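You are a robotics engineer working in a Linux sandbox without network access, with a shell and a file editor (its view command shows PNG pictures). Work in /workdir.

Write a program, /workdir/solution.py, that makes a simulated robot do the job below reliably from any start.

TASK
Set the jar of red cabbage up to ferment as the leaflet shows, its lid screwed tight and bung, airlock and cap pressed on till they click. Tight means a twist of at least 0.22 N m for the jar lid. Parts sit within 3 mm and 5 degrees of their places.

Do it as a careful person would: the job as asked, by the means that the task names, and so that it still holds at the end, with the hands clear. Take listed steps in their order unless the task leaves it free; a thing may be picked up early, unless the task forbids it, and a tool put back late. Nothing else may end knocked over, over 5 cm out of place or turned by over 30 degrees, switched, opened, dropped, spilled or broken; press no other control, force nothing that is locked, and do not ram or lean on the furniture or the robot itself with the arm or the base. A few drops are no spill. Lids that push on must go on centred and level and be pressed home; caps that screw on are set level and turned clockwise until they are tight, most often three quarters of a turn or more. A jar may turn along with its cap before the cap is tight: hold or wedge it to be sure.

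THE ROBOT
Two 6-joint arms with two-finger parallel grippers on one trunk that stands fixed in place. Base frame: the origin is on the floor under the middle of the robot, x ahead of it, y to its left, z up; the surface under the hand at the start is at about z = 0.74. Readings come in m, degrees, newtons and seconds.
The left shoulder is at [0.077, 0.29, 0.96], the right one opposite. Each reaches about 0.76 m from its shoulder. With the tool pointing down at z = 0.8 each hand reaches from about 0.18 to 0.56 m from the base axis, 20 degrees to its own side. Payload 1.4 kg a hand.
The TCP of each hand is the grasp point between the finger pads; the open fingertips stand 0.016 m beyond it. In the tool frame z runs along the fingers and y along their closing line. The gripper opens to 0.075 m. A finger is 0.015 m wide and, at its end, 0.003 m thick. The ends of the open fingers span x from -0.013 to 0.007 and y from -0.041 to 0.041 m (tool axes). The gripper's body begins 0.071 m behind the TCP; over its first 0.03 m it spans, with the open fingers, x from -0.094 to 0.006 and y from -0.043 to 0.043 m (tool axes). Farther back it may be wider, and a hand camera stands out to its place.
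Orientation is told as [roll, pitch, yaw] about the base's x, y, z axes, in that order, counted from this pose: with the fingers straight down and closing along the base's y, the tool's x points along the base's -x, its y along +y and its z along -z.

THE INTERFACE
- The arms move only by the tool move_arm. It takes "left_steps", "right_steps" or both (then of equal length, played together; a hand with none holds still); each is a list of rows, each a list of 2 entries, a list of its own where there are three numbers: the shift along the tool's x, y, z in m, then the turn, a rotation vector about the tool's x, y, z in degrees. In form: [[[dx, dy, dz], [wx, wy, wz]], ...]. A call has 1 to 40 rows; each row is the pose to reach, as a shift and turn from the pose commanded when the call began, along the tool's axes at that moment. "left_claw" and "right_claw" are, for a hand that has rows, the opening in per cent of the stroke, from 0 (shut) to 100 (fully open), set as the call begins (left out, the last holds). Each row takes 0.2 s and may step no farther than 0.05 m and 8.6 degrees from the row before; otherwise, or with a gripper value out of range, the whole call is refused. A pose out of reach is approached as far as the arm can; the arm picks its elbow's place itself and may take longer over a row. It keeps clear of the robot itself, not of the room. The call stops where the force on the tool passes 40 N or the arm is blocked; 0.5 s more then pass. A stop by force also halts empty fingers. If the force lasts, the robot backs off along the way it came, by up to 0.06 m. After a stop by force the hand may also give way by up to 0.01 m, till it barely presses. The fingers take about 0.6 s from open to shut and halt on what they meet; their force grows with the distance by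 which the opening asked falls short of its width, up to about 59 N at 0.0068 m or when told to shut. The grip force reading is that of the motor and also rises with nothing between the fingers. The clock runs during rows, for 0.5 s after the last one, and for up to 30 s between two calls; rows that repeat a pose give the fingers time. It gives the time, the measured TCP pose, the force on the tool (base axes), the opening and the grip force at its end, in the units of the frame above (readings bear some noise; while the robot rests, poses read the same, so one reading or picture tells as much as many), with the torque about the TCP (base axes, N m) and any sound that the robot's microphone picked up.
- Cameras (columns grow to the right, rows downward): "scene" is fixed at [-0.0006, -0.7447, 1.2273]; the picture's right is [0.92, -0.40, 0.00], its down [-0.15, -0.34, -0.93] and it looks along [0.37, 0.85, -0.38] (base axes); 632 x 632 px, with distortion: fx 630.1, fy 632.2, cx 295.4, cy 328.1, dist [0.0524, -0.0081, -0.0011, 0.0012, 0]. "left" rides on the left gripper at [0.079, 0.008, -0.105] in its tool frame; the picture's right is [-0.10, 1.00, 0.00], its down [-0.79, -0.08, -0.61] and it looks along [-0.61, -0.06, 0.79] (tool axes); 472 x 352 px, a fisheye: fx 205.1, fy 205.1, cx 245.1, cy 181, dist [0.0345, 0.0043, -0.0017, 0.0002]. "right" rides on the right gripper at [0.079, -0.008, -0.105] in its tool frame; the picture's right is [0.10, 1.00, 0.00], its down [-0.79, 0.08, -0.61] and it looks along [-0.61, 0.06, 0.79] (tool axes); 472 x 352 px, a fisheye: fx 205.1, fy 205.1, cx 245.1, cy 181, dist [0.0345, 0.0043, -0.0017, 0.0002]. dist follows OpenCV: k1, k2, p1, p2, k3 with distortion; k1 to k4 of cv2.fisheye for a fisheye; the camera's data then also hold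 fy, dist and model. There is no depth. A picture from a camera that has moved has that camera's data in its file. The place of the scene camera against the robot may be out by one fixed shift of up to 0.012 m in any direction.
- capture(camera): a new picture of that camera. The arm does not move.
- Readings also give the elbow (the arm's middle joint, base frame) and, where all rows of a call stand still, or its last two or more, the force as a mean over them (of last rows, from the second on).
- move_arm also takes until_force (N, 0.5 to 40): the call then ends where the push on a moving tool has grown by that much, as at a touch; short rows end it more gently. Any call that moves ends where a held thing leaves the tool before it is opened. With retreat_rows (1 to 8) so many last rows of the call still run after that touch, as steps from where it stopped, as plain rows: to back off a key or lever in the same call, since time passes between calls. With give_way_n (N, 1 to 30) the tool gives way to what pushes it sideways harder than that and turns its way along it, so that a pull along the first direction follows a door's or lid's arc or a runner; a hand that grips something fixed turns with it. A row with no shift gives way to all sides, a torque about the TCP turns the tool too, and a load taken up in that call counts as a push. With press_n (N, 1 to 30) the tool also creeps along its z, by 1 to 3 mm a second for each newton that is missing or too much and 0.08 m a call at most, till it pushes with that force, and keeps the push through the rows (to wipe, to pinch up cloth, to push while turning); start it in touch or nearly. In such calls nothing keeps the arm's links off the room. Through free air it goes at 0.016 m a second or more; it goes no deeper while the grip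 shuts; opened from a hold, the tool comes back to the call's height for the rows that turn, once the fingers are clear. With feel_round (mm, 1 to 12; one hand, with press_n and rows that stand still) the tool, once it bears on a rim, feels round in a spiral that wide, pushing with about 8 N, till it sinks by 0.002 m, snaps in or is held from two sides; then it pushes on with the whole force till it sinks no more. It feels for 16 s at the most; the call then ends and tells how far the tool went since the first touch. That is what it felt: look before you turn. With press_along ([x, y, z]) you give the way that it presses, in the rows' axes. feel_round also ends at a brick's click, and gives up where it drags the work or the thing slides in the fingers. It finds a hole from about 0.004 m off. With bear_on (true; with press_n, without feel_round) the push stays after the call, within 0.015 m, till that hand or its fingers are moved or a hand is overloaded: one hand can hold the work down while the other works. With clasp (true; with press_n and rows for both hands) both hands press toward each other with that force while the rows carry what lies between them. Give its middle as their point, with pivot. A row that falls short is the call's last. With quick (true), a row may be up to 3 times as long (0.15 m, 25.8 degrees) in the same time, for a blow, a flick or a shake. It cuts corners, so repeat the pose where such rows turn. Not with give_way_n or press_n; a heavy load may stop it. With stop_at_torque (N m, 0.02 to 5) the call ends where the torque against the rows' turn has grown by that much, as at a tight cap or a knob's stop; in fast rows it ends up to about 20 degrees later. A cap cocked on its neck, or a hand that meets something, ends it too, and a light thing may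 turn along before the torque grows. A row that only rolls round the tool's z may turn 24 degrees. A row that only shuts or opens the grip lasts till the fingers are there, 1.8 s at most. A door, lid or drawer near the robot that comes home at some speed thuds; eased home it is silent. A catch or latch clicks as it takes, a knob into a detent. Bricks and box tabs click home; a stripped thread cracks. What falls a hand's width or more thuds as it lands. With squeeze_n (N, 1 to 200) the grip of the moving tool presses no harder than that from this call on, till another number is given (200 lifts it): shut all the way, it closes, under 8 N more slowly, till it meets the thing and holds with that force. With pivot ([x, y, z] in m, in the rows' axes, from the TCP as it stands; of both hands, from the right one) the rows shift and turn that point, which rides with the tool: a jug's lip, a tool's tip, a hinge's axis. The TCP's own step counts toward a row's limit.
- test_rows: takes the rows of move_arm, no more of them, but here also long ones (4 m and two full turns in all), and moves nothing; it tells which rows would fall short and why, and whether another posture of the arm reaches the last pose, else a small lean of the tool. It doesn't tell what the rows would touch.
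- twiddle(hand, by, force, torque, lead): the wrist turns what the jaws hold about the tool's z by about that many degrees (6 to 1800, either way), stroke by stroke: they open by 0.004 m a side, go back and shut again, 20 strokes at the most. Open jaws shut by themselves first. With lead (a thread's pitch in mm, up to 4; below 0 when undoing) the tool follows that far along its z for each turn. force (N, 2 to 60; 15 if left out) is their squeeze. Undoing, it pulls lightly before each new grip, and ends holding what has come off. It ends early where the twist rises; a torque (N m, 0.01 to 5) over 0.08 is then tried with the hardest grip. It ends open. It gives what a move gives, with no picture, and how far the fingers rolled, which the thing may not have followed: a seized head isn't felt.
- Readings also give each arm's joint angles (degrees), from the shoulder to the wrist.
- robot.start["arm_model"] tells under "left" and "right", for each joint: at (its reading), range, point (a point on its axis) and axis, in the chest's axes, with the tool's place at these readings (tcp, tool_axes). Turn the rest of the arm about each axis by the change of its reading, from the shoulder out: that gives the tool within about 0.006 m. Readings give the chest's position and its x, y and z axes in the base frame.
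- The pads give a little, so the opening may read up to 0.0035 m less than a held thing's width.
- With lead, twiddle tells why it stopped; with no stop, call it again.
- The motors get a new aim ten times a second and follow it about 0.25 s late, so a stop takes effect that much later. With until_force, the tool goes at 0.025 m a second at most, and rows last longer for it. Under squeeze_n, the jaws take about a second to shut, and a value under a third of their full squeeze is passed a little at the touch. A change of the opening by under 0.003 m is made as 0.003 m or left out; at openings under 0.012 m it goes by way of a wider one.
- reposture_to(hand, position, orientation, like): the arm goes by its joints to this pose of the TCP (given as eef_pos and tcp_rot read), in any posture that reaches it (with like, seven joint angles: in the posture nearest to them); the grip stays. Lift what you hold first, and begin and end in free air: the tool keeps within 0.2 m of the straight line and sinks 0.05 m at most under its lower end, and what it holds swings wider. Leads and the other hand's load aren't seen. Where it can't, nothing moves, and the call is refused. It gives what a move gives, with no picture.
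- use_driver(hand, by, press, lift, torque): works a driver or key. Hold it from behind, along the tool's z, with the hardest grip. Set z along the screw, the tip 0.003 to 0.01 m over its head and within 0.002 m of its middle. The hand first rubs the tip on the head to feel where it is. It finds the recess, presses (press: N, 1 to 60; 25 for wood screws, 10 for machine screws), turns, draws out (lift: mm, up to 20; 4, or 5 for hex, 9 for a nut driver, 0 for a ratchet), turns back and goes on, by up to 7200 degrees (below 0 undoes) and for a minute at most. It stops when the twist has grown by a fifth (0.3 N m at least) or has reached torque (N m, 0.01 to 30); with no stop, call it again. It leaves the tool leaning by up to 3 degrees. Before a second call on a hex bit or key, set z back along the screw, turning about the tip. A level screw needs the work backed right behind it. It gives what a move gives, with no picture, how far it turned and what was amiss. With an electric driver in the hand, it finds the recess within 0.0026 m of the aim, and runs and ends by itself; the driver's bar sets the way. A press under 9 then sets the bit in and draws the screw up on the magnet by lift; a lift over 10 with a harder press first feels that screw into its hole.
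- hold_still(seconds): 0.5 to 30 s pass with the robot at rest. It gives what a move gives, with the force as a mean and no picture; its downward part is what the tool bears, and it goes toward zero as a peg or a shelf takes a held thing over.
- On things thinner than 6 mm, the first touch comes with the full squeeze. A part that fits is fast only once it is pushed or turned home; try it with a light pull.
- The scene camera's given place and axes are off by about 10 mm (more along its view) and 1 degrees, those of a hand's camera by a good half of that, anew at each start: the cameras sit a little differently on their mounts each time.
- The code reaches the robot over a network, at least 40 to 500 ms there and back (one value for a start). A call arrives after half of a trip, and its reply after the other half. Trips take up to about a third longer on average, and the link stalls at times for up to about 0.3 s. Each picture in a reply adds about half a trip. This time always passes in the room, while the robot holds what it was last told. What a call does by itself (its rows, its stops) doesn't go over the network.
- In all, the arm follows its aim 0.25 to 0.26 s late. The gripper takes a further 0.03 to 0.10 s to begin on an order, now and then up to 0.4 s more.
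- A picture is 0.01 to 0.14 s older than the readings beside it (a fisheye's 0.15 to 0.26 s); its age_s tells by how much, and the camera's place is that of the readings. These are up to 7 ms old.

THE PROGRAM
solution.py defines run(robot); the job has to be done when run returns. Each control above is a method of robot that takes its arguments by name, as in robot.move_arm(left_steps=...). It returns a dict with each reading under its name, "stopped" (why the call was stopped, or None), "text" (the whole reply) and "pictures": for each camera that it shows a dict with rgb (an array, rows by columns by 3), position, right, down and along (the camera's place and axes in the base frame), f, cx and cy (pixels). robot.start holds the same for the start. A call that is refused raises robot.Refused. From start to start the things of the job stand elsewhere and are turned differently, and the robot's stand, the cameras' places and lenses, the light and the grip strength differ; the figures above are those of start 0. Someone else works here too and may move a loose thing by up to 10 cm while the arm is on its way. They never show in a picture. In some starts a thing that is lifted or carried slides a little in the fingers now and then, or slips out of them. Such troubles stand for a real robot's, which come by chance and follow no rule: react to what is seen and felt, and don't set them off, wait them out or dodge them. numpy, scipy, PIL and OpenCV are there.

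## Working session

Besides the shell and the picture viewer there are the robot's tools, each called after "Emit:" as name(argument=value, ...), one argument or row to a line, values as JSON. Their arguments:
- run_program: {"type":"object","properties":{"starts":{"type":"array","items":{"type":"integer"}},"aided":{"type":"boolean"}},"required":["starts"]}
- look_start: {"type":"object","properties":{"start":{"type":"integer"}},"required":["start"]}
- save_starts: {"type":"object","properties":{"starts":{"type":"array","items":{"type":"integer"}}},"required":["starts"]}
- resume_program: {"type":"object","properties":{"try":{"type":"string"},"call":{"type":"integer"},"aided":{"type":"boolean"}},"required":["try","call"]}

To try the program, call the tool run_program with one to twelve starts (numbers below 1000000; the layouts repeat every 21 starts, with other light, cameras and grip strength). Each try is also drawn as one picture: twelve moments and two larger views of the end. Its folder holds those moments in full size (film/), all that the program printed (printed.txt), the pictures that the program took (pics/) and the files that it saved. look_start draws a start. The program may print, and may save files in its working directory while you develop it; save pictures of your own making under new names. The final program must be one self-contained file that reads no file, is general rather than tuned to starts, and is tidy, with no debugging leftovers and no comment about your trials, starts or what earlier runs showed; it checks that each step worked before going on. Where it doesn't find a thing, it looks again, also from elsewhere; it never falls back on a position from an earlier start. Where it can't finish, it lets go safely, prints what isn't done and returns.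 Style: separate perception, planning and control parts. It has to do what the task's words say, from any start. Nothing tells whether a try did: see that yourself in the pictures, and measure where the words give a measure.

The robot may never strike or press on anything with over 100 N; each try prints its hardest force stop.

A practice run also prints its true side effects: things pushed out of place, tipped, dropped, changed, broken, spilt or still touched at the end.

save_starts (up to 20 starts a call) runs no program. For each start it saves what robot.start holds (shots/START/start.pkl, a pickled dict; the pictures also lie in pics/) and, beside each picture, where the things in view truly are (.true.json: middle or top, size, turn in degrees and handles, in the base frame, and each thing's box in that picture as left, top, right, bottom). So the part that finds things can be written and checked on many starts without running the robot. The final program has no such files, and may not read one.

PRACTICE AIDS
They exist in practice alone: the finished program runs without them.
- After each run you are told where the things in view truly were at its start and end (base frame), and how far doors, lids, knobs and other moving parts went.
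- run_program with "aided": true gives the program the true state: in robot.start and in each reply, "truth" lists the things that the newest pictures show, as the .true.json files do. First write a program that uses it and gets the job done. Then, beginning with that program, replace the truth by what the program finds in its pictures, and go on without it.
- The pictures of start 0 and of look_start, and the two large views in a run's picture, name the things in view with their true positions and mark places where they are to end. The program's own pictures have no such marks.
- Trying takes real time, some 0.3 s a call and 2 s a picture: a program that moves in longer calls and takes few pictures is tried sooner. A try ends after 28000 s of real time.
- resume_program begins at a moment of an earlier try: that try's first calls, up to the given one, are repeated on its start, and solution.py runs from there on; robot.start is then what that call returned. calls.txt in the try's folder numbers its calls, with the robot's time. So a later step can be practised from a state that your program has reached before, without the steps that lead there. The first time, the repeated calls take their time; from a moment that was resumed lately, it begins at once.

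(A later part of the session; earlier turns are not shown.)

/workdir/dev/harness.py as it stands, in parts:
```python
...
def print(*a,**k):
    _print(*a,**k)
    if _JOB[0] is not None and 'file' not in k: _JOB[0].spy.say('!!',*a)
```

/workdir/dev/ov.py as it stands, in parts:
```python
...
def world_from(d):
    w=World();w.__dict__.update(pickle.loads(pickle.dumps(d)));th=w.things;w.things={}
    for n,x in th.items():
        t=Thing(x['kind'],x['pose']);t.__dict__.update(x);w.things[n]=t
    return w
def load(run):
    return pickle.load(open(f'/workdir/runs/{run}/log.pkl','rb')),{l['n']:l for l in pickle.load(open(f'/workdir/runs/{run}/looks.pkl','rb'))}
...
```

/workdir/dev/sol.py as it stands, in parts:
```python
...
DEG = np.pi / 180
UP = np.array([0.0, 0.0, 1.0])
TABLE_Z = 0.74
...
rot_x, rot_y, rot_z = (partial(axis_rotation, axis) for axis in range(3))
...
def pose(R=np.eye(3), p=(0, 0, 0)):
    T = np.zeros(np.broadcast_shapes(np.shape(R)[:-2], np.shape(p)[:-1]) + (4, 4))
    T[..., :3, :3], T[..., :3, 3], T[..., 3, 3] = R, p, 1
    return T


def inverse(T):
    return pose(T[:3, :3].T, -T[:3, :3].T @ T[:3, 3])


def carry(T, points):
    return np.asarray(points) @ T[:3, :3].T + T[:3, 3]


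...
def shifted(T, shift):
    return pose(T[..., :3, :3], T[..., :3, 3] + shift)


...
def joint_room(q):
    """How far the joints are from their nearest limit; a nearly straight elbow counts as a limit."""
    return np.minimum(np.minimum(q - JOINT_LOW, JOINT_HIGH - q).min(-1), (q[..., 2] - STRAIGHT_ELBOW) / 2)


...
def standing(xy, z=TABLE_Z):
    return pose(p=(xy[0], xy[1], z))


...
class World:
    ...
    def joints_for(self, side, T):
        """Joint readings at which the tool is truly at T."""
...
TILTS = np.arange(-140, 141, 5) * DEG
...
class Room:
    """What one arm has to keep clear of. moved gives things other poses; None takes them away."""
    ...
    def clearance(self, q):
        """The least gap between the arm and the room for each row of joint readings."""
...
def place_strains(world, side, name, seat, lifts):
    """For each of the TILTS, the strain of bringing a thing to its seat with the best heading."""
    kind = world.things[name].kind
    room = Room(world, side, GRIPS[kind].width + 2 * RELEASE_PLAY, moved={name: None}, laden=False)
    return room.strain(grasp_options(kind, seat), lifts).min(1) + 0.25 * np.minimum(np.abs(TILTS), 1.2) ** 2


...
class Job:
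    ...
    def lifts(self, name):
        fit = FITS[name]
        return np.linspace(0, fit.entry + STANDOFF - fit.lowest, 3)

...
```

```bash
cd /workdir; cat src/20_vision.py; ps aux | grep -i python | head; ls -la /tmp/b1.out
```

```text
# =============================================================================
# Perception: pictures, outlines and the map
# =============================================================================

# Hue (degrees), its tolerance and the range of saturation, with the table's colour taken as white.
COLOURS = {
    "jar": (182, 30, 0.12, 9), "cabbage": (-42, 38, 0.08, 9), "grid": (-100, 28, 0.03, 0.125),
    "weight": (-110, 13, 0.19, 9), "lid": (182, 25, 0.17, 9), "bung": (53, 10, 0.38, 9),
    "airlock": (-120, 28, 0.07, 0.45), "float": (80, 12, 0.28, 9), "cap": (26, 14, 0.33, 9),
    "stand": (62, 14, 0.11, 0.33), "paper": (-100, 40, 0.03, 0.13), "sunk float": (112, 32, 0.04, 0.25),
}
OPAQUE = ("grid", "weight", "lid", "bung", "float", "cap")

Edges = namedtuple("Edges", "points pixels normals")


class View:
    """One picture with its lens, split into colour channels."""

    def __init__(self, picture):
        self.rgb = picture["rgb"]
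        self.focal = np.array([picture["f"], picture.get("fy", picture["f"])])
        self.centre = np.array([picture["cx"], picture["cy"]])
        self.dist = np.array(picture.get("dist", np.zeros(5)))
        self.fisheye = picture.get("model") == "fisheye"
        axes = np.array([picture["right"], picture["down"], picture["along"]]).T
        self.given_pose = pose(Rotation.from_matrix(axes).as_matrix(), picture["position"])
        self.pose = self.given_pose

    def balance(self, white):
        colour = (self.rgb / white).astype(np.float32)
        r, g, b = np.moveaxis(colour, 2, 0)
        warm, yellow = (r - g) / 2, (r + g - 2 * b) * 0.2887
        self.linear = colour ** 2.2
        self.light = (r + g + b) / 3
        self.saturation = np.hypot(warm, yellow) / (self.light + 0.02)
        self.hue = np.degrees(np.arctan2(yellow, warm))
        self.robot = (self.light < 0.33) & (self.saturation < 0.2)
        self.hand = cv2.dilate(cv2.erode(self.robot.astype(np.uint8), np.ones((3, 3))), np.ones((7, 7))) > 0
        self.table = (self.saturation < 0.04) & (self.light > 0.55)
        self.masks = {}

    def table_colour(self):
        """Median colour of the bright pixels where the table should be; None if little shows."""
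        x, y = np.meshgrid(np.arange(0.25, 0.65, 0.01), np.arange(-0.4, 0.5, 0.01))
        pixels = self.project(np.c_[x.ravel(), y.ravel(), np.full(x.size, TABLE_Z)])
        colours = self.sample(self.rgb, pixels).astype(float)
        warm = (colours[:, 0] > 1.02 * colours[:, 2]) & (colours.min(1) > 0.68 * colours.max(1))
        colours = colours[warm & (colours[:, 2] > 75)]
        if len(colours) < 60:
            return None
        light = colours.sum(1)
        return np.median(colours[light > 0.7 * np.percentile(light, 85)], 0)

    def mask(self, kind):
        if kind not in self.masks:
            hue, tolerance, low, high = COLOURS[kind]
            darkest = 0.7 if kind in ("grid", "paper") else 0.15
            self.masks[kind] = ((np.abs((self.hue - hue + 180) % 360 - 180) < tolerance)
                                & (self.saturation > low) & (self.saturation < high)
                                & (self.light > darkest))
        return self.masks[kind]

    def pixels_of(self, X):
        """Pixels of points given in the camera's axes."""
        d = self.dist
        if self.fisheye:
            r = np.hypot(X[..., 0], X[..., 1]) + 1e-12
            t = np.arctan2(r, X[..., 2])
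            scale = t * np.polyval([d[3], d[2], d[1], d[0], 1], t * t) / r
            flat = X[..., :2] * scale[..., None]
        else:
            x, y = np.moveaxis(X[..., :2] / np.maximum(X[..., 2:], 1e-3), -1, 0)
            r2 = np.minimum(x * x + y * y, 2)
            k = np.polyval([d[4], d[1], d[0], 1], r2)
            flat = np.stack([x * k + 2 * d[2] * x * y + d[3] * (r2 + 2 * x * x),
                             y * k + d[2] * (r2 + 2 * y * y) + 2 * d[3] * x * y], -1)
        return flat * self.focal + self.centre

    def rays_of(self, pixels):
        """Unit rays in the camera's axes."""
        pixels = np.asarray(pixels, float)
        flat = (pixels - self.centre) / self.focal
        for _ in range(6):
            if self.fisheye:
                t = np.linalg.norm(flat, axis=-1, keepdims=True)
                rays = np.concatenate([unit(flat) * np.sin(t), np.cos(t)], -1)
            else:
                rays = unit(np.concatenate([flat, np.ones_like(flat[..., :1])], -1))
            flat = flat + 0.9 * (pixels - self.pixels_of(rays)) / self.focal
        return rays

    def project(self, points):
        return self.pixels_of(carry(inverse(self.pose), points))

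    def on_plane(self, pixels, z):
        rays = self.rays_of(pixels) @ self.pose[:3, :3].T
        reach = (z - self.pose[2, 3]) / np.minimum(rays[..., 2:], -1e-3)
        return self.pose[:3, 3] + rays * reach

    @staticmethod
    def sample(image, pixels):
        """Interpolated values of an image; zero outside it."""
        if image.dtype == bool:
            image = image.astype(np.float32)
        flat = np.clip(pixels.reshape(-1, 2), -9, 9999).astype(np.float32)
        padded = np.resize(flat, (-(-max(len(flat), 1) // 256), 256, 2))
        values = cv2.remap(image, padded, None, cv2.INTER_LINEAR)
        values = values.reshape(-1, *image.shape[2:])[:len(flat)]
        return values.reshape(*pixels.shape[:-1], *image.shape[2:])


def ray_depths(shape, origin, rays):
    """Distance along each ray to a stack of cylinders, in the stack's axes; infinite for a miss."""
    depth = np.full(len(rays), np.inf)
    a = rays[:, 0] ** 2 + rays[:, 1] ** 2 + 1e-12
    b = rays[:, :2] @ origin[:2]
    rise = np.where(np.abs(rays[:, 2]) < 1e-9, 1e-9, rays[:, 2])
    for radius, bottom, top in shape:
        gap = b * b - a * (origin[:2] @ origin[:2] - radius ** 2)
        root = np.sqrt(np.maximum(gap, 0))
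        ends = np.sort([(bottom - origin[2]) / rise, (top - origin[2]) / rise], 0)
        enter, leave = np.maximum((-b - root) / a, ends[0]), np.minimum((root - b) / a, ends[1])
        depth = np.minimum(depth, np.where((gap > 0) & (leave > np.maximum(enter, 0)), enter, np.inf))
    return depth


def rim_points(radius, z, count):
    a = np.arange(count) * 2 * np.pi / count
    points = np.c_[radius * np.cos(a), radius * np.sin(a), np.full(count, z)]
    return points, np.c_[-np.sin(a), np.cos(a), np.zeros(count)]


def outline(view, shape, T):
    """Points on the silhouette of a shape at pose T in the camera: own axes, pixels, outward normals."""
    eye = inverse(T)[:3, 3]
    distance, aside = np.linalg.norm(eye), np.hypot(eye[0], eye[1])
    density = view.focal[0] / distance / 1.5
    parts = []
    for radius, bottom, top in shape:
        count = int(np.clip(2 * np.pi * radius * density, 12, 140))
        parts += [rim_points(radius, z, count) for z in (bottom, top)]
        if aside > radius:
            count = int(np.clip((top - bottom) * density * aside / distance, 1, 40))
            heights = bottom + (top - bottom) * (np.arange(count) + 0.5) / count
            for a in np.arctan2(eye[1], eye[0]) + np.array([-1, 1]) * np.arccos(radius / aside):
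                points = np.outer(heights, UP) + radius * np.array([np.cos(a), np.sin(a), 0])
                parts.append((points, np.tile(UP, (count, 1))))
    points, tangents = (np.vstack(column) for column in zip(*parts))
    pixels = view.pixels_of(carry(T, points))
    normals = unit(view.pixels_of(carry(T, points + 1e-4 * tangents)) - pixels) @ [[0, -1], [1, 0]]
    beside = view.rays_of(np.vstack([pixels + 0.3 * normals, pixels - 0.3 * normals])) @ T[:3, :3]
    ahead, behind = np.isfinite(ray_depths(shape, eye, beside)).reshape(2, -1)
    normals[ahead] *= -1
    keep = ahead != behind
    return points[keep], pixels[keep], normals[keep]


def search_lines(pixels, normals, reach):
    offsets = np.arange(-reach - 3, reach + 3.01, 0.5)
    return offsets, pixels[:, None] + normals[:, None] * offsets[:, None]


def slopes_of(profiles):
    slopes = np.zeros_like(profiles)
    slopes[:, 2:-2] = profiles[:, 4:] + profiles[:, 3:-1] - profiles[:, 1:-3] - profiles[:, :-4]
    return slopes


def between(inside, outside):
    """The places on each search line that have an inside shortly before and an outside shortly after them."""
    return np.pad(inside[:, :-12] & outside[:, 12:] & outside[:, 10:-2], ((0, 0), (6, 6)))


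def peaks_of(slopes):
    return np.pad((slopes[:, 1:-1] >= slopes[:, 2:]) & (slopes[:, 1:-1] >= slopes[:, :-2]), ((0, 0), (1, 1)))


def best_edges(points, pixels, normals, offsets, slopes, merits):
    """The best peak of slope on each search line that has one; merits weigh the places."""
    scores = slopes * merits * peaks_of(slopes) * (1 - 0.5 * np.abs(offsets) / offsets[-1])
    best, near = scores.argmax(1).clip(3, len(offsets) - 4), np.arange(-3, 4)
    peak = np.take_along_axis(slopes, best[:, None] + near, 1)
    peak = np.maximum(peak - 0.6 * peak[:, 3:4], 0)
    offset, found = offsets[best] + 0.5 * (peak @ near) / (peak.sum(1) + 1e-9), scores.max(1) > 0
    return Edges(points[found], (pixels + normals * offset[:, None])[found], normals[found])


def edge_profiles(view, kind, lines, colours):
    """Along each line of pixels, a value that rises where a thing ends, and which pixels are the thing's."""
    if kind == "airlock":
        warmth = np.log((colours[..., 0] + 0.01) / (colours[..., 2] + 0.01))
        step = warmth - np.median(warmth[:, -4:], 1, keepdims=True)
        return 0.4 * np.clip(step, -0.45, 0.1), (step < -0.2) & (warmth < -0.25)
    own = view.sample(view.mask(kind), lines) > 0.5
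    if kind == "sunk float":
        return 0.4 * np.log((colours[..., 2] + 0.01) / (colours[..., 1] + 0.01)), own
    if kind == "grid" or not own.any():
        return -0.6 * colours[..., 2], own
    deep = own[:, :-4] & own[:, 4:]
    tint = unit(np.median(unit(colours[:, :-4][deep] if deep.any() else colours[own]), 0))
    return np.linalg.norm(colours - (colours @ tint)[..., None] * tint, axis=2), own


class EdgeSearch:
    """Search lines across the silhouette of a thing expected at pose T in the camera; screens may hide some.

    counts tells how many lines are in sight, and on how many the thing's own colour ends.
    By contrast, an opaque thing is also measured where a sheen or a like background hides its colour.
    """

    def __init__(self, view, kind, T, reach, screens=(), by_contrast=False):
        points, pixels, normals = outline(view, SHAPES[kind], T)
        shown = (view.sample(view.light, pixels + 3 * normals) > 0.05) & (view.sample(view.hand, pixels) < 0.5)
        distances = length(carry(T, points))
        for shape, other, behind in screens:
            rays = view.rays_of(pixels[shown] + normals[shown]) @ other[:3, :3]
            shown[shown] = ray_depths(shape, inverse(other)[:3, 3], rays) > distances[shown] + behind
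        self.expected = Edges(points[shown], pixels[shown], normals[shown])
        self.offsets, lines = search_lines(pixels[shown], normals[shown], reach)
        colours = view.sample(view.linear, lines)
        profiles, own = edge_profiles(view, kind, lines, colours)
        free = (view.sample(view.robot, lines) < 0.3) & (view.sample(view.light, lines) > 0.1)
        self.slopes, ends = slopes_of(profiles), between(own, free & ~own)
        self.merits = ends & (self.slopes > 0.08)
        self.strengths = 1.0 * self.merits
        self.counts = (shown.sum(), (self.merits & peaks_of(self.slopes)).any(1).sum())
        if by_contrast and kind in OPAQUE:
            self.slopes = length(slopes_of(colours))
            contrasts = between(free, free) * self.slopes / (length(colours) + 0.02)
            self.merits = (contrasts > 0.2) * (1 + ends)
            self.strengths = np.minimum(contrasts / 0.6, 1) * (0.8 + 0.2 * ends)

    def edges(self):
        return best_edges(*self.expected, self.offsets, self.slopes, self.merits)

    def support(self, moves):
        """The share of the outline that lies on an edge for each row of moves along the search lines."""
        peaks = self.strengths * peaks_of(self.slopes)
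        nearness = np.exp(-(self.offsets - self.offsets[:, None]) ** 2 / 2)
        marks = (peaks[:, None] * nearness).max(2)
        columns = np.round(2 * (moves - self.offsets[0])).astype(int).clip(0, len(self.offsets) - 1)
        return marks[np.arange(len(marks)), columns].sum(1) / max(len(marks), 1)


def edge_slopes(view, edges, T):
    """How far each edge moves along its normal for a nudge of the pose T, in the camera's axes."""
    X = carry(T, edges.points)
    moved = view.pixels_of(X[None] + 1e-6 * np.eye(3)[:, None]) - view.pixels_of(X)
    gradient = (moved * edges.normals).sum(2).T / 1e-6
    return np.c_[gradient, np.cross(X - T[:3, 3], gradient)]


def edge_misfit(view, edges, T):
    return ((view.pixels_of(carry(T, edges.points)) - edges.pixels) * edges.normals).sum(1)


def edge_information(view, edges, T, tolerance, slack=0.15, give=0.0):
    """Normal equations of the edges for a nudge of the pose T, in the camera's axes.

    The outline as a whole may be shifted by about slack pixels, and swollen, tapered or stretched by give more.
    """
    misfit, slopes = edge_misfit(view, edges, T), edge_slopes(view, edges, T)
    heights = edges.points[:, 2] - edges.points[:, 2].mean()
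    J = np.c_[slopes, edges.normals, np.ones(len(misfit)), heights / (heights.std() + 2 * MM),
              np.abs(slopes[:, :3] @ T[:3, 2]) / length(slopes[:, :3])]
    weights = 1 / (1 + (misfit / tolerance) ** 2) ** 2 / max(tolerance, 0.6) ** 2
    H, g = J.T * weights @ J, J.T * weights @ misfit
    gain = np.linalg.solve(H[6:, 6:] + np.diag((slack + give * np.array([0, 0, 1, 0.5, 0.5])) ** -2.0), H[6:, :6]).T
    return H[:6, :6] - gain @ H[6:, :6], g[:6] - gain @ g[6:]


def finger_outline(opening):
    """The outer and inner edge of each finger as the hand's camera sees them, with the side that is free."""
    z_outer, z_inner = np.linspace(13, -44, 40), np.linspace(16, -20, 20)
    thickness = np.interp(-z_outer, np.arange(-16, 49, 8), [2.4, 3.6, 5, 6.2, 8.1, 11.6, 14.8, 18, 21.2])
    flare = np.interp(-z_inner, np.arange(-16, 25, 10), [-5.3, -14.9, -22.4, -28.5, -37.3])
    half = opening / 2 / MM
    for side in (-1, 1):
        yield np.c_[7 + 0.0091 * (16 - z_outer), side * (half + thickness), z_outer] * MM, side
        x, z = np.r_[np.linspace(3, -5.3, 6)[:-1], flare], np.r_[np.full(5, 16), z_inner]
        yield np.c_[x, np.full(25, side * (half + 0.4)), z] * MM, -side


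def calibrate_mount(views, opening, given):
    """True pose of a hand's camera in the tool, from where its pictures show the fingers."""
    tool, total = inverse(given), np.zeros(6)
    prior = np.diag(1 / np.repeat([5 * MM, 0.35 * DEG], 3) ** 2)
    for reach in (16, 12, 8, 5, 3, 2, 2):
        sightings = []
        for view in views:
            parts = []
            for points, side in finger_outline(opening):
                pixels = view.pixels_of(carry(tool, points))
                normals = unit(np.gradient(pixels, axis=0)) @ [[0, -1], [1, 0]]
                normals *= np.sign(normals[:, :1]) * side
                offsets, lines = search_lines(pixels, normals, reach)
                light = view.sample(view.linear, lines).mean(2)
                slopes = slopes_of(light)
                merits = between(light < 0.09, light > 0.15) & (slopes > 0.05)
                parts.append(best_edges(points, pixels, normals, offsets, slopes, merits))
            sightings.append((view, Edges(*(np.vstack(column) for column in zip(*parts)))))
        for _ in range(3):
            H, g = prior.copy(), prior @ total
            for view, edges in sightings:
                information, pull = edge_information(view, edges, tool, reach / 2.5)
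                H, g = H + information, g + pull
            total = total - np.linalg.solve(H, g)
            tool = nudged(inverse(given), total)
    return inverse(tool)


def silhouette(view, kind, T):
    """Filled outline of a thing at the base pose T, as a mask of the picture."""
    image = np.zeros(view.light.shape, np.uint8)
    for radius, bottom, top in SHAPES[kind]:
        points = np.vstack([rim_points(radius, z, 20)[0] for z in (bottom, top)])
        pixels = np.clip(view.project(carry(T, points)), -999, 1999)
        cv2.fillConvexPoly(image, cv2.convexHull((pixels * 8).astype(np.int32)), 1, shift=3)
    return image > 0


Blob = namedtuple("Blob", "pixel place size region")


def find_blobs(view, kind, smallest=0.5, largest=1.4):
    """Patches of a thing's colour that lie on the table and have about its size."""
    mask = view.mask(kind).astype(np.uint8)
    if kind in ("grid", "airlock", "cabbage"):
        mask = cv2.morphologyEx(mask, cv2.MORPH_CLOSE, np.ones((3, 3), np.uint8))
    if kind in ("grid", "airlock", "stand"):
        mask = cv2.morphologyEx(mask, cv2.MORPH_OPEN, np.ones((3, 3), np.uint8))
    blobs = []
    for contour in cv2.findContours(mask, cv2.RETR_EXTERNAL, cv2.CHAIN_APPROX_NONE)[0]:
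        moments = cv2.moments(contour)
        if moments["m00"] < 15:
            continue
        pixel = np.array([moments["m10"], moments["m01"]]) / moments["m00"]
        place = view.on_plane(pixel, TABLE_Z + blob_height(kind))
        if not (0.05 < place[0] < 0.95 and abs(place[1]) < 0.75):
            continue
        region = cv2.drawContours(np.zeros_like(mask), [contour], 0, 1, -1)
        poses = [lying(kind, place, a) for a in (0, 1.6)] if kind == "airlock" else [standing(place)]
        size = region.sum() / max(np.mean([silhouette(view, kind, T).sum() for T in poses]), 1)
        if not smallest < size < largest:
            continue
        near, far = (cv2.dilate(region, np.ones((n, n), np.uint8)) > 0 for n in (7, 11))
        if view.table[far & ~near].mean() > (0.25 if kind == "cabbage" else 0.4):
            blobs.append(Blob(pixel, place, size, region > 0))
    return blobs


def blob_height(kind):
    """Height over the table of the point that the middle of a thing's patch shows."""
    return {"airlock": 0.017, "grid": 0.004, "cabbage": 0.055}.get(kind, height_of(kind) / 2)


agent     6088  0.0  0.0   4320  2688 ?        S    07:08   0:00 grep -i python
-rw-r--r-- 1 agent agent 0 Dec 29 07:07 /tmp/b1.out
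```

```bash
cd /workdir; ls dev; cat dev/build.py; cat dev/harness.py dev/full.py dev/res.py; cat dev/ov.py | head -40
```

```text
__pycache__
bench.py
build.py
cal1.py
cal2.py
cal3.py
cal4.py
cal_run.py
cam.py
e1.py
e2.py
e3.py
e4.py
e5.py
e6.py
e7.py
e8.py
edgevar.py
feat.py
fing.pkl
fing.py
fric.py
full.py
harness.py
ins.py
kin.py
kin0.py
lay.py
lead.py
leaf.py
mont.py
ov.py
ovw.sh
rel.py
relook.py
replay.py
res.py
runs.txt
rz.py
shape.py
slides.py
sol.py
stiff.py
stiff2.py
t_plan.py
t_survey.py
tr.py
v1.py
vis.py
x1.py
zoom.py
import glob,sys
def source(): return ''.join(open(f).read() for f in sorted(glob.glob('/workdir/src/*.py'))).rstrip()+'\n'
if __name__=='__main__':
    s=source()
    open('/workdir/dev/sol.py','w').write(s)
    if len(sys.argv)>1 and sys.argv[1]=='final': open('/workdir/solution.py','w').write(s)
    elif len(sys.argv)>1: open('/workdir/solution.py','w').write(s+'\n\n'+open('/workdir/dev/harness.py').read()+''.join(open(f).read() for f in sys.argv[2:]))
# ---------------------------------------------------------------- dev harness
import pickle as _pk, sys as _sys, traceback as _tb, time as _time
np.set_printoptions(precision=1,suppress=True,linewidth=200)
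_NM={'pickle weight':'weight','jar lid':'lid','rubber bung':'bung','airlock float':'float','airlock cap':'cap','pickling jar':'jar','pressing grid':'grid','airlock':'airlock','airlock stand':'stand','leaflet':'leaflet'}
class Spy:
    def __init__(s,robot):
        s._r=robot;s.start=robot.start;s.Refused=robot.Refused;s.n=0;s.log=[('start',{},robot.start)];s.f=open('trace.txt','w');s.truth=robot.start.get('truth');s.looks=[];s.events=[]
    def say(s,*a):
        print(*a,file=s.f,flush=True)
    def __getattr__(s,name):
        fn=getattr(s._r,name)
        def call(**kw):
            r=fn(**kw);s.n+=1;s.log.append((name,kw,r));s.truth=r.get('truth',s.truth)
            if name=='capture': s.say('#%d capture %s'%(s.n,kw['camera']));return r
            sd='left' if 'left_steps' in kw or kw.get('hand')=='left' else 'right'
            rows=kw.get(sd+'_steps');o={k:(np.round(v,2).tolist() if not isinstance(v,str) else v) for k,v in kw.items() if not k.endswith('_steps')}
            extra={k:v for k,v in r.items() if not k.startswith(('left','right','chest')) and k not in('t','text','pictures','truth','stopped')}
            s.say('#%d t%.0f %s %s n%d d%s %s -> p%s F%s M%s w%.1f g%.0f %s %s'%(s.n,r['t'],name[:4],sd[0],len(rows or []),np.array(rows[-1][0])*1000 if rows else '',o or '',np.array(r[sd+'_eef_pos'])*1000,np.array(r.get(sd+'_mean force',r[sd+'_force'])),r[sd+'_ft_torque'],r[sd+'_grip_width']*1000,r[sd+'_grasp_force'],'STOP '+str(r['stopped']) if r['stopped'] else '',extra or ''))
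            return r
        return call
    def close(s):
        _pk.dump(s.log,open('log.pkl','wb'));_pk.dump(s.looks,open('looks.pkl','wb'));_pk.dump(s.events,open('events.pkl','wb'))
def state_of(job):
    w=job.world
    d={k:v for k,v in w.__dict__.items() if k!='things'}
    d['things']={n:dict(t.__dict__) for n,t in w.things.items()}
    return _pk.loads(_pk.dumps(dict(world=d,rig={k:v for k,v in job.rig.__dict__.items() if k in('opening','white','given_mounts')},job={k:v for k,v in job.__dict__.items() if k not in('world','rig','first','spy')})))
def world_from(d,w=None):
    w=w or World();w.__dict__.update(_pk.loads(_pk.dumps(d)));th=w.things;w.things={}
    for n,x in th.items():
        t=Thing(x['kind'],x['pose']);t.__dict__.update(x);w.things[n]=t
    return w
def checkpoint(job,tag):
    _pk.dump(state_of(job),open('state_%s.pkl'%tag,'wb'));job.spy.say('== checkpoint',tag,job.spy.n)
def restore(robot,path):
    st=_pk.load(open('/workdir/runs/'+path,'rb'));spy=Spy(robot)
    pics=_pk.load(open('/workdir/shots/0/start.pkl','rb'))['pictures']
    spy.start=dict(robot.start,pictures=pics)
    job=Job(spy);job.spy=spy;job.lost=set();job.searched=set();world_from(st['world'],job.world);job.rig.__dict__.update(st['rig']);job.__dict__.update(st['job']);job.rig._note(robot.start);job.rig.aim=dict(job.rig.read)
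    return job
def fresh(robot):
    spy=Spy(robot);job=Job(spy);job.spy=spy;return job
def true_of(job,name):
    if not job.spy.truth or name not in job.world.things: return None
    k=job.world.things[name].kind;m=middle_of(k,job.rig.pose_of(name))
    c=[x for x in job.spy.truth if _NM.get(x['name'])==k]
    return min(c,key=lambda x:np.linalg.norm(np.array(x['centre'])-m)) if c else None
def compare(job,name,ref='jar'):
    a,b=true_of(job,name),true_of(job,ref)
    if a is None or b is None: return name+' no truth'
    T=job.rig.pose_of(name);est=(middle_of(job.world.things[name].kind,T)-job.rig.pose_of(ref)[:3,3])*1000
    tr=(np.array(a['centre'])-np.r_[b['centre'][:2],b['foot_top_z'][0]])*1000
    return '%s true%s tilt%s est%s tilt%.1f err%s'%(name,tr,a['tilt'],est,angle_between(T[:3,2],UP)/DEG,est-tr)
_DEPTH=[0]
def _wrap(name):
    fn=getattr(World,name)
    def f(self,*a,**k):
        job=_JOB[0]
        if job is not None and not _DEPTH[0]: job.spy.events.append((name,job.spy.n,_pk.loads(_pk.dumps((a,k)))))
        _DEPTH[0]+=1
        try: return fn(self,*a,**k)
        finally: _DEPTH[0]-=1
    setattr(World,name,f)
for _n in('put','loosen','grip','let_go','attach','slide','set_looks'): _wrap(_n)
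_capture=Rig.capture
def _spy_capture(self,*c):
    m=_capture(self,*c);m.n=self.robot.n;m.white=dict(self.white);return m
Rig.capture=_spy_capture
_observe=World.observe
def _spy_observe(self,moments,*a,**k):
    job=_JOB[0]
    if job is not None: job.spy.events.append(('observe',job.spy.n,[dict(n=getattr(m,'n',0),q=m.q,cams=list(m.views),white=getattr(m,'white',dict(job.rig.white))) for m in moments]))
    if job is None or len(moments)>1: return _observe(self,moments,*a,**k)
    before=state_of(job)['world'];r=_observe(self,moments,*a,**k);m=moments[0]
    job.spy.looks.append(dict(n=job.spy.n,q=m.q,cams=list(m.views),white=dict(job.rig.white),before=before,after=state_of(job)['world']))
    job.spy.say('   seen',' '.join('%s.%s:%d/%d'%(c[0],n.replace('weight ','w') if k!='cabbage' else 'cab',v[1],v[0]) for (c,n,k),v in m.counts.items() if v[0]>15))
    for n,t in self.things.items():
        if t.holder: job.spy.say('   held',compare(job,n),'inhand',carry(t.pose,UP*GRIPS[t.kind].height)*1000,'sd',self.doubt(n)[:3]*1000)
    if _sys._getframe(2).f_code.co_name=='check': job.spy.say('   check',compare(job,job.stack[-1]),m.shares(job.stack[-1]))
    return r
World.observe=_spy_observe
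def _tell(cls,name):
    fn=getattr(cls,name)
    def f(self,*a,**k):
        if _JOB[0] is not None: _JOB[0].spy.say('--',name,*[x for x in a if isinstance(x,str)])
        return fn(self,*a,**k)
    setattr(cls,name,f)
for _n in('scan','tug','put_down','press_again','grasp','bring','enter','press_home','screw_lid','recover'): _tell(Job,_n)
_tell(World,'has_moved')
_fs=World.follow_slide
def _spy_fs(self,name,view,height):
    a=self.things[name].pose;_DEPTH[0]+=1
    try: _fs(self,name,view,height)
    finally: _DEPTH[0]-=1
    b=self.things[name].pose
    if a is not b and _JOB[0] is not None: _JOB[0].spy.say('   slid',(carry(b,UP*height)-carry(a,UP*height))*1000,twist_between(a,b)[4]/DEG)
World.follow_slide=_spy_fs
_JOB=[None]
def guarded(job,fn):
    _JOB[0]=job
    try: fn(job)
    except Trouble as t: print('GAVE UP',t);job.finish()
    except Exception: _tb.print_exc(limit=-3,file=_sys.stdout)
    finally: job.spy.close()

_print=print
def print(*a,**k):
    _print(*a,**k)
    if _JOB[0] is not None and 'file' not in k: _JOB[0].spy.say('!!',*a)
def steps(job):
    job.survey();job.spy.say('lost',job.lost);checkpoint(job,'survey')
    for name in PARTS:
        job.spy.say('=====',name)
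        job.complete(name);job.spy.say('=====',compare(job,name));checkpoint(job,name.replace(' ',''))
    job.finish()
def run(robot): guarded(fresh(robot),steps)
def steps(job):
    for name in PARTS[PARTS.index(FROM):]:
        job.spy.say('=====',name)
        job.complete(name);job.spy.say('=====',compare(job,name));checkpoint(job,name.replace(' ',''))
    job.finish()
def run(robot): guarded(restore(robot,STATE),steps)
import sys,pickle
sys.path.insert(0,'/workdir/dev')
from sol import *
np.set_printoptions(precision=2,suppress=True,linewidth=190)
def world_from(d):
    w=World();w.__dict__.update(pickle.loads(pickle.dumps(d)));th=w.things;w.things={}
    for n,x in th.items():
        t=Thing(x['kind'],x['pose']);t.__dict__.update(x);w.things[n]=t
    return w
def load(run):
    return pickle.load(open(f'/workdir/runs/{run}/log.pkl','rb')),{l['n']:l for l in pickle.load(open(f'/workdir/runs/{run}/looks.pkl','rb'))}
def moment(log,l,when='after'):
    w=world_from(l[when]);views={}
    for k,c in enumerate(l['cams'][::-1]):
        v=View(log[l['n']-k][2]['pictures'][c]);v.balance(l['white'][c]);views[c]=v
    m=Moment(l['q'],views);w.aim_views(m);return w,m
def canvas(v,sc): return cv2.resize(v.rgb[...,::-1],None,fx=sc,fy=sc,interpolation=cv2.INTER_CUBIC)
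def dots(im,px,sc,col):
    for p in px:
        p=((p+0.5)*sc-0.5)
        if 0<=p[0]<im.shape[1]-1 and 0<=p[1]<im.shape[0]-1: im[int(round(p[1])),int(round(p[0]))]=col
if __name__=='__main__':
    run,sc,crop,cols=sys.argv[1],int(sys.argv[2]),list(map(int,sys.argv[3].split(','))),int(sys.argv[4]);log,looks=load(run);ims=[]
    for n in sys.argv[5:]:
        w,m=moment(log,looks[int(n)])
        for c,v in m.views.items():
            im=canvas(v,sc)
            for name,t in w.things.items():
                T=inverse(v.pose)@w.pose_of(name,m.q)
                for k in w.things[name].looks:
                    dots(im,outline(v,SHAPES[k],T)[1],sc,(0,255,255))
                if name=='jar':
                    for r,z in((0.043,.15),(0.048,.15)): dots(im,v.pixels_of(carry(T,rim_points(r,z,90)[0])),sc,(0,0,255))
            im=im[crop[1]*sc:crop[3]*sc,crop[0]*sc:crop[2]*sc].copy();cv2.putText(im,f'{n} {c}',(4,14),0,0.5,(0,255,255),1);ims.append(im)
    while len(ims)%cols: ims.append(ims[0]*0)
    cv2.imwrite('/workdir/pics/m.png',np.vstack([np.hstack(ims[i:i+cols]) for i in range(0,len(ims),cols)]))
```

```bash
cd /workdir; ls runs/025_start13 | head -30; grep -n "checkpoint\|Fitting\|Giving" runs/025_start13/trace.txt | head -40; tail -60 runs/025_start13/trace.txt | cut -c1-220
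```

```text
calls.txt
events.pkl
film
film.png
log.pkl
looks.pkl
pics
printed.txt
solution.py
state_airlock.pkl
state_bung.pkl
state_grid.pkl
state_lid.pkl
state_survey.pkl
state_weight1.pkl
state_weight2.pkl
trace.txt
26:== checkpoint survey 23
79:== checkpoint grid 53
188:== checkpoint weight1 124
277:== checkpoint weight2 179
291:!! Fitting the lid: the left arm was stopped: stopped in row 5 (left hand): the held thing left the tool; the commanded pose is now the measured one.
505:== checkpoint lid 363
593:== checkpoint bung 422
606:!! Fitting the airlock: the left arm was stopped: stopped in row 5 (left hand): the held thing left the tool; the commanded pose is now the measured one.
728:== checkpoint airlock 518
746:!! Fitting the float: the float can't be brought there as it is held.
752:!! Fitting the float: the float can't be brought there as it is held.
758:!! Fitting the float: the float can't be brought there as it is held.
763:!! Fitting the float: the float can't be brought there as it is held.
768:!! Fitting the float: the float can't be brought there as it is held.
773:!! Fitting the float: the float can't be brought there as it is held.
778:!! Fitting the float: the float can't be brought there as it is held.
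-- put_down float
-- put_down float
-- put_down float
-- put_down float
-- put_down float
-- put_down float
-- put_down float
-- put_down float
-- put_down float
-- put_down float
-- put_down float
-- put_down float
-- put_down float
-- put_down float
-- put_down float
-- put_down float
-- put_down float
-- put_down float
-- put_down float
-- put_down float
-- put_down float
-- put_down float
-- put_down float
-- put_down float
-- put_down float
-- put_down float
-- put_down float
-- put_down float
-- put_down float
-- put_down float
-- put_down float
-- put_down float
-- put_down float
-- put_down float
-- put_down float
-- put_down float
-- put_down float
-- put_down float
-- put_down float
-- put_down float
-- put_down float
-- put_down float
-- put_down float
-- put_down float
-- put_down float
-- put_down float
-- put_down float
-- put_down float
-- put_down float
-- put_down float
-- put_down float
-- put_down float
-- put_down float
-- put_down float
-- put_down float
-- put_down float
-- put_down float
#544 t846 move l n21 d[ 260.7  104.1 -507.9]  -> p[ 508.4  234.8 1048.7] F[ 3.2 -0.8  1.1] M[0.02, 0.01, -0.02] w20.7 g10  
#545 t850 move l n20 d[ 280.6  119.  -236.4]  -> p[ 225.1  495.  1057.8] F[0.8 1.  0.9] M[-0.05, 0.0, 0.03] w20.7 g10  
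#546 t852 move r n4 d[-2.1  7.8  0.2]  -> p[ 222.8 -495.4 1059.2] F[-0.4 -0.1 -0.1] M[0.01, -0.03, 0.0] w74.8 g0  
```

```bash
cd /workdir; sed -n 728,760p runs/025_start13/trace.txt | cut -c1-250; cat > /tmp/f1.py <<'E'
import sys;sys.path.insert(0,'/workdir/dev')
from ov import *
log,looks=load('025_start13')
n=max(looks);l=looks[n];w=world_from(l['after'])
print(sorted(looks)[-8:]);t=w.things['float'];print(t.holder,t.pose*1, {k:(v.pose[:3,3]*1000) for k,v in w.things.items()})
side=t.holder
seat=standing(carry(w.things['airlock'].pose,UP*0.08),TABLE_Z+0.225);lifts=np.linspace(0,0.245+.022-.225,3)
room=Room(w,side,0.022,l['q'],laden=False)
spins=np.arange(-180,180,10)*DEG
opts=seat@pose(rot_z(spins))@inverse(t.pose)
for lift in (0,lifts[-1]):
  q=w.joints_for(side,shifted(opts,lift*UP));print(lift,np.c_[spins/DEG,joint_room(q)/DEG,room.clearance(q)*1000].T.round(0))
print(TILTS/DEG,place_strains(w,side,'float',seat,lifts))
E
python3 /tmp/f1.py
```

```text
== checkpoint airlock 518
===== float
-- grasp float left
#519 t803 move r n26 d[ -65.  -551.6  -51.8]  -> p[ 222.4 -497.7 1061.9] F[-0.  -0.4 -0.3] M[-0.05, 0.0, 0.0] w74.8 g0  
#520 t810 move l n31 d[134.1  49.8 338.7] {'left_claw': 50.67} -> p[ 214.1 -233.4  822.2] F[-0.8  1.3  0.5] M[0.01, 0.01, 0.0] w36.7 g0  
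#521 capture left
   seen l.float:96/112
#522 t812 move l n5 d[ 9.   0.7 24.6]  -> p[ 210.6 -247.5  800. ] F[-0.4  2.1  0.7] M[0.02, 0.01, -0.02] w36.7 g0  
#523 capture left
   seen l.float:70/131
#524 t814 move l n3 d[ 7.3 -1.4  8.5]  -> p[ 209.7 -249.3  789.2] F[-1.   1.9  0.9] M[0.0, -0.01, -0.01] w36.7 g0  
#525 t816 move l n3 d[0. 0. 0.] {'squeeze_n': 15, 'left_claw': 0.0} -> p[ 209.6 -250.   789. ] F[-0.2  0.9  0.1] M[-0.02, 0.0, -0.02] w20.7 g10  
#526 t818 move l n6 d[-29.3   2.7 -23.4]  -> p[ 209.9 -250.   824.6] F[ 0.3 -0.4 -1. ] M[-0.01, 0.04, 0.01] w20.7 g10  
#527 capture left
   slid [-4.   0.  -2.9] 3.999999999999998
   seen l.float:74/174
   held float true[-159. -274.   53.] tilt0 est[-167.7 -284.2   59.6] tilt3.5 err[ -8.7 -10.2   6.6] inhand [-2.   0.2  2.9] sd [1.6 0.4 2.8]
-- bring float
!! Fitting the float: the float can't be brought there as it is held.
-- recover
#528 t820 move l n3 d[0.9 0.3 1.7]  -> p[ 209.9 -251.2  825.3] F[-0.2  1.   0.2] M[0.03, -0.03, 0.01] w20.7 g10  
#529 t822 move l n7 d[-39.7   4.  -32.3]  -> p[ 209.2 -250.   873.9] F[-0.2 -0.1 -0.9] M[-0.01, 0.01, -0.02] w20.7 g9  
#530 t823 move r n3 d[-0.4 -1.3 -1. ]  -> p[ 221.2 -498.  1062.7] F[ 0.   0.1 -1. ] M[-0.03, 0.02, -0.03] w74.8 g0  
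-- bring float
!! Fitting the float: the float can't be brought there as it is held.
-- recover
#531 t824 move l n3 d[ 0.5 -0.2  0.4]  -> p[ 209.9 -250.7  874.9] F[-0.3  1.1  0. ] M[-0.01, 0.0, 0.01] w20.7 g10  
#532 t826 move l n7 d[-39.4   4.5 -32.2]  -> p[ 209.6 -249.3  925.6] F[-0.1  0.6 -1.2] M[-0.03, -0.02, 0.03] w20.7 g9  
#533 t828 move r n3 d[ 0.4 -1.1 -0.6]  -> p[ 220.8 -497.8 1062.7] F[ 0.9 -0.2  0.8] M[-0.01, 0.01, 0.0] w74.8 g0  
-- bring float
!! Fitting the float: the float can't be brought there as it is held.
-- recover
#534 t829 move l n3 d[-0.2 -0.  -0.4]  -> p[ 209.5 -249.4  925.8] F[-0.2  0.5 -0.5] M[-0.03, 0.02, -0.03] w20.7 g10  
[487, 494, 497, 503, 518, 521, 523, 527]
left [[ 0.22  0.56 -0.8   0.02]
 [ 0.94 -0.34  0.02 -0.  ]
 [-0.26 -0.75 -0.6   0.02]
 [ 0.    0.    0.    1.  ]] {'jar': array([373.56,  46.46, 740.42]), 'stand': array([ 370.8 , -215.12,  740.  ]), 'grid': array([373.66,  46.27, 841.19]), 'weight 1': array([373.52,  45.23, 844.49]), 'weight 2': array([373.66,  46.27, 860.  ]), 'lid': array([374.21,  46.52, 878.93]), 'bung': array([374.38,  46.53, 897.62]), 'float': array([24.36, -0.41, 22.76]), 'cap': array([463.4 , -69.95, 739.77]), 'airlock': array([374.38,  46.53, 905.  ])}
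0 [[-180. -170. -160. -150. -140. -130. -120. -110. -100.  -90.  -80.  -70.  -60.  -50.  -40.  -30.  -20.  -10.    0.   10.   20.   30.   40.   50.   60.   70.   80.   90.  100.  110.  120.
   130.  140.  150.  160.  170.]
 [ -49.  -54.  -57.  -59.  -60.  -61.  -62.  -62.  -62.  -61.  -60.  -59.  -57.  -54.  -49.  -29.  -13.    3.   20.   34.   38.   42.   44.   46.   47.   47.   47.   46.   44.   41.   38.
    33.   20.    3.  -14.  -30.]
 [  -8.   -6.   -3.   -1.    2.    5.    8.    9.    6.    3.    2.   -1.   -1.   -4.   -7.   -1.   -1.   -1.   -1.   -1.   -1.   -1.   -1.   -1.   -1.   -1.   -1.   -1.   -1.   -1.   -1.
    -1.   -1.   -1.   -1.   -1.]]
0.04200000000000001 [[-180. -170. -160. -150. -140. -130. -120. -110. -100.  -90.  -80.  -70.  -60.  -50.  -40.  -30.  -20.  -10.    0.   10.   20.   30.   40.   50.   60.   70.   80.   90.  100.  110.  120.
   130.  140.  150.  160.  170.]
 [ -53.  -57.  -60.  -63.  -64.  -65.  -66.  -66.  -66.  -65.  -64.  -63.  -60.  -57.  -53.  -48.  -26.   -7.   10.   26.   33.   37.   40.   42.   43.   43.   43.   42.   40.   37.   33.
    26.   10.   -8.  -26.  -48.]
 [  24.   26.   30.   33.   36.   35.   29.   27.   30.   36.   35.   34.   32.   28.   26.   33.   40.   41.   41.   41.   41.   41.   41.   41.   41.   41.   41.   41.   41.   41.   41.
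    41.   41.   41.   38.   32.]]
[-140. -135. -130. -125. -120. -115. -110. -105. -100.  -95.  -90.  -85.  -80.  -75.  -70.  -65.  -60.  -55.  -50.  -45.  -40.  -35.  -30.  -25.  -20.  -15.  -10.   -5.    0.    5.   10.
   15.   20.   25.   30.   35.   40.   45.   50.   55.   60.   65.   70.   75.   80.   85.   90.   95.  100.  105.  110.  115.  120.  125.  130.  135.  140.] [ inf  inf  inf  inf  inf  inf  inf  inf  inf  inf  inf  inf  inf  inf  inf  inf 1.18 0.84 0.62 0.51 0.47 0.43 0.42 0.39 0.37 0.48 0.81  inf  inf  inf  inf 0.35 0.16 0.17 0.19 0.22 0.24
 0.27 0.3  0.33 0.36 0.4  0.43 0.42 0.41 0.41 0.42 0.45  inf  inf  inf  inf  inf  inf  inf  inf  inf]
```

```bash
cd /workdir; cat dev/rel.py dev/ovw.sh dev/bench.py; cat dev/runs.txt; bash dev/ovw.sh 02; cat /tmp/b1.out
```

```text
"""rel.py name run... : truth of a part against the jar while it is near the axis"""
import pickle,numpy as np,sys
for run in sys.argv[2:]:
    log=pickle.load(open(f'/workdir/runs/{run}/log.pkl','rb'));last=None;out=[]
    for n,(nm,kw,r) in enumerate(log):
        j=[x for x in r.get('truth',[]) if x['name']=='pickling jar']
        if not j: continue
        j=np.array(j[0]['centre'])*[1,1,0]+[0,0,.74]
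        t=[(*np.round((np.array(x['centre'])-j)*1000).astype(int).tolist(),x['tilt']) for x in r['truth'] if any(x['name'].endswith(k) for k in sys.argv[1].split(','))]
        t=[x for x in t if abs(x[0])<9 and abs(x[1])<9]
        if t and t!=last: out.append('%d%s:%s'%(n,'*' if any('claw' in k for k in kw) else '',str(t).replace(' ','')[1:-1]));last=t
    print(run,' '.join(out))
#!/bin/bash
# overview of runs
for r in "$@"; do for d in /workdir/runs/${r}*; do echo "== $(basename $d)"; grep "!!\|=====.*true\|-- tug\|-- put_down\|-- press_again\|-- scan" $d/trace.txt | sed -E 's/===== (.*) true\[ *([-0-9]+)\. +([-0-9]+)\. +([0-9]+)\. *\] tilt([0-9]+).*/\1(\2,\3,\4,\5)/; s/Fitting the [a-z 12]*: //' | tail -n +2 | tr '\n' ' '; echo; done; done
"""bench.py 'patch1' 'patch2' ...: estimator benchmark with code patches"""
import sys,time
sys.path.insert(0,'/workdir/dev')
import replay,sol,copy
RUNS=open('/workdir/dev/runs.txt').read().split()
base=dict(sol.__dict__);shapes=copy.deepcopy(sol.SHAPES);slack=dict(sol.EDGE_SLACK)
for patch in sys.argv[1:]:
    sol.__dict__.update(base);sol.SHAPES.update(copy.deepcopy(shapes));sol.EDGE_SLACK.clear();sol.EDGE_SLACK.update(slack)
    exec(patch,sol.__dict__);t=time.time();print('>>',patch,flush=True);replay.bench(RUNS);print('%.0fs'%(time.time()-t),flush=True)
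022_start3 022_start12 025_start5 025_start6 025_start7 025_start13 021_start1 022_start13
== 020_start1
!! grid: the jar isn't where it was !! grid: the jar isn't where it was !! grid: the jar isn't where it was 
== 020_start2
weight 1(-1,0,112,0) weight 2(-2,0,128,0) lid(0,0,155,0) bung(0,0,172,0) airlock(0,0,205,0) float(-2,2,216,0) cap(0,0,240,0) 
== 020_start3
weight 1(-1,-1,112,0) weight 2(-2,0,128,0) lid(0,0,155,0) bung(0,0,172,0) !! airlock: the right arm was stopped: stopped in row 3 (right hand): the arm was blocked; the commanded pose is now the measured one 
== 020_start4
weight 1(0,-1,112,0) !! weight 2: the weight 2 isn't where it was weight 2(-1,1,128,0) lid(0,0,155,0) bung(0,0,172,0) airlock(0,0,205,0) float(-1,1,216,0) cap(0,0,240,0) 
== 021_start1
grid(1,1,123,0) weight 1(0,0,112,0) weight 2(0,1,128,0) lid(0,0,155,0) bung(0,0,172,0) airlock(0,0,205,0) float(-3,0,216,0) cap(0,0,240,0) 
== 021_start13
!! the jar isn't where it was. -- scan !! the jar isn't where it was. -- scan !! the jar isn't where it was. -- scan 
== 021_start3
!! the left arm didn't get where it should. !! the grid can't be brought there as it is held. !! the grid can't be brought there as it is held. !! the grid can't be brought there as it is held. !! the grid can't be brought there as it is held. !! GAVE UP the grid could not be fitted -- put_down grid -- put_down grid -- put_down grid -- put_down grid -- put_down grid -- put_down grid -- put_down grid 
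== 021_start5
!! the jar isn't where it was. -- scan grid(0,0,123,0) weight 1(0,0,112,0) 
== 022_start12
grid(-1,0,123,0) weight 1(-3,1,112,0) weight 2(-1,0,128,0) lid(0,0,155,0) bung(0,0,172,0) !! the airlock isn't where it was. -- scan -- put_down airlock airlock(0,0,205,0) float(0,1,216,0) cap(0,0,240,0) 
== 022_start13
grid(0,1,123,0) weight 1(-1,3,112,0) !! the weight 2 isn't where it was. -- scan !! the weight 2 isn't where it was. -- scan !! the weight 2 isn't where it was. -- scan !! the weight 2 isn't where it was. -- scan !! the weight 2 isn't where it was. !! GAVE UP the weight 2 could not be fitted 
== 022_start3
grid(0,0,123,0) weight 1(1,-1,112,0) weight 2(2,-1,128,0) lid(0,0,155,0) bung(0,0,172,0) -- press_again airlock airlock(0,0,205,0) float(1,-1,216,0) cap(0,0,240,0) 
== 022_start5
grid(0,-1,123,0) weight 1(1,1,112,0) !! the weight 2 isn't where it was. -- scan !! the weight 2 isn't where it was. -- scan !! the weight 2 isn't where it was. -- scan !! the weight 2 isn't where it was. -- scan !! the weight 2 isn't where it was. !! GAVE UP the weight 2 could not be fitted 
== 023_start17

== 024_start13
!! s0 tip-est [-11.4   0.5  18.4] true [0.786, 0.253, 0.748] F [-3.   0.2  6. ] !! s3 tip-est [-11.8   0.4  19.2] true [0.786, 0.253, 0.748] F [ 3.6 -0.3  3.9] !! s6 tip-est [-15.3   1.1  19.4] true [0.786, 0.253, 0.748] F [ 3.5 -0.4  3.6] !! s9 tip-est [-17.1   0.9  19.5] true [0.786, 0.253, 0.748] F [ 3.4 -0.6  3.7] !! over tip-est [-11.2   1.7  21. ] true [0.785, 0.253, 0.748] F [-3.8  0.6  1.9] !! s0 tip-est [-12.5   2.1  15.8] true [0.785, 0.253, 0.748] F [-2.4  0.3 11.3] !! s3 tip-est [-14.2   2.   16.2] true [0.785, 0.253, 0.748] F [ 4.1 -0.3  6.9] !! s6 tip-est [-17.   3.  16.] true [0.785, 0.253, 0.748] F [ 4.2 -0.5  6.3] !! s9 tip-est [-19.8   2.2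  16. ] true [0.785, 0.253, 0.748] F [4.3 0.  6.4] !! over tip-est [ 2.4  0.7 19.3] true [0.785, 0.253, 0.748] F [-3.4  0.3  1. ] !! s0 tip-est [ 1.5 -1.3 14.3] true [0.785, 0.253, 0.748] F [-3.5  0.8  5.5] !! s15 tip-est [-10.7   0.3  16. ] true [0.774, 0.255, 0.748] F [2.5 0.  2.8] !! s30 tip-est [-26.    1.5  16.6] true [0.759, 0.256, 0.748] F [ 2.4 -0.1  3.1] !! s45 tip-est [-40.9   2.1  17.1] true [0.745, 0.257, 0.748] F [ 2.9 -0.2  3.1] 
== 025_start13
grid(0,1,123,0) weight 1(-1,0,112,0) -- tug weight 2 weight 2(0,1,128,0) !! the left arm was stopped: stopped in row 5 (left hand): the held thing left the tool; the commanded pose is now the measured one. -- scan lid(0,0,155,0) bung(0,0,172,0) !! the left arm was stopped: stopped in row 5 (left hand): the held thing left the tool; the commanded pose is now the measured one. -- scan airlock(0,0,205,0) !! the float can't be brought there as it is held. !! the float can't be brought there as it is held. !! the float can't be brought there as it is held. !! the float can't be brought there as it is held. !! the float can't be brought there as it is held. !! the float can't be brought there as it is held. !! the float can't be brought there as it is held. !! GAVE UP the float could not be fitted -- put_down float -- put_down float -- put_down float -- put_down float -- put_down float -- put_down float -- put_down float -- put_down float -- put_down float -- put_down float -- put_down float -- put_down float -- put_down float -- put_down float -- put_down float -- put_down float -- put_down float -- put_down float -- put_down float -- put_down float -- put_down float -- put_down float -- put_down float -- put_down float -- put_down float -- put_down float -- put_down float -- put_down float -- put_down float -- put_down float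 -- put_down float -- put_down float -- put_down float -- put_down float -- put_down float -- put_down float -- put_down float -- put_down float -- put_down float -- put_down float -- put_down float -- put_down float -- put_down float -- put_down float -- put_down float -- put_down float -- put_down float -- put_down float -- put_down float -- put_down float -- put_down float -- put_down float -- put_down float -- put_down float -- put_down float -- put_down float -- put_down float -- put_down float -- put_down float -- put_down float 
== 025_start17
-- tug grid !! the grid is out of reach. -- tug grid !! the grid is out of reach. -- tug grid !! the grid is out of reach. -- tug grid !! the grid is out of reach. -- tug grid !! the grid is out of reach. -- tug grid !! the grid is out of reach. -- tug grid !! the grid is out of reach. !! GAVE UP the grid could not be fitted 
== 025_start5
!! the grid isn't where it was. -- scan grid(-1,0,123,0) weight 1(0,0,112,0) weight 2(0,0,128,0) lid(0,0,155,0) bung(0,0,172,0) -- put_down airlock -- press_again airlock airlock(0,0,205,0) float(0,0,216,0) cap(0,0,240,0) 
== 025_start6
grid(-1,-1,123,0) weight 1(-3,-2,112,0) weight 2(-2,-1,128,0) lid(0,0,155,0) bung(0,0,172,0) -- press_again airlock airlock(0,0,205,0) float(-2,0,216,0) cap(-1,0,240,0) 
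== 025_start7
grid(-1,0,123,0) weight 1(0,0,112,0) weight 2(-1,1,128,0) lid(0,0,155,0) bung(-1,0,173,0) airlock(0,0,206,0) float(0,0,217,0) cap(0,0,240,0) 
== 025_start8
grid(-1,0,123,0) weight 1(-1,1,112,0) weight 2(0,0,128,0) lid(0,0,155,0) bung(0,0,172,0) !! the airlock doesn't go in. !! the airlock doesn't go in. !! the airlock doesn't go in. !! the airlock doesn't go in. !! the airlock doesn't go in. !! the airlock doesn't go in. !! the airlock doesn't go in. !! GAVE UP the airlock could not be fitted -- put_down airlock grep: /workdir/runs/023_start17/trace.txt: No such file or directory
```

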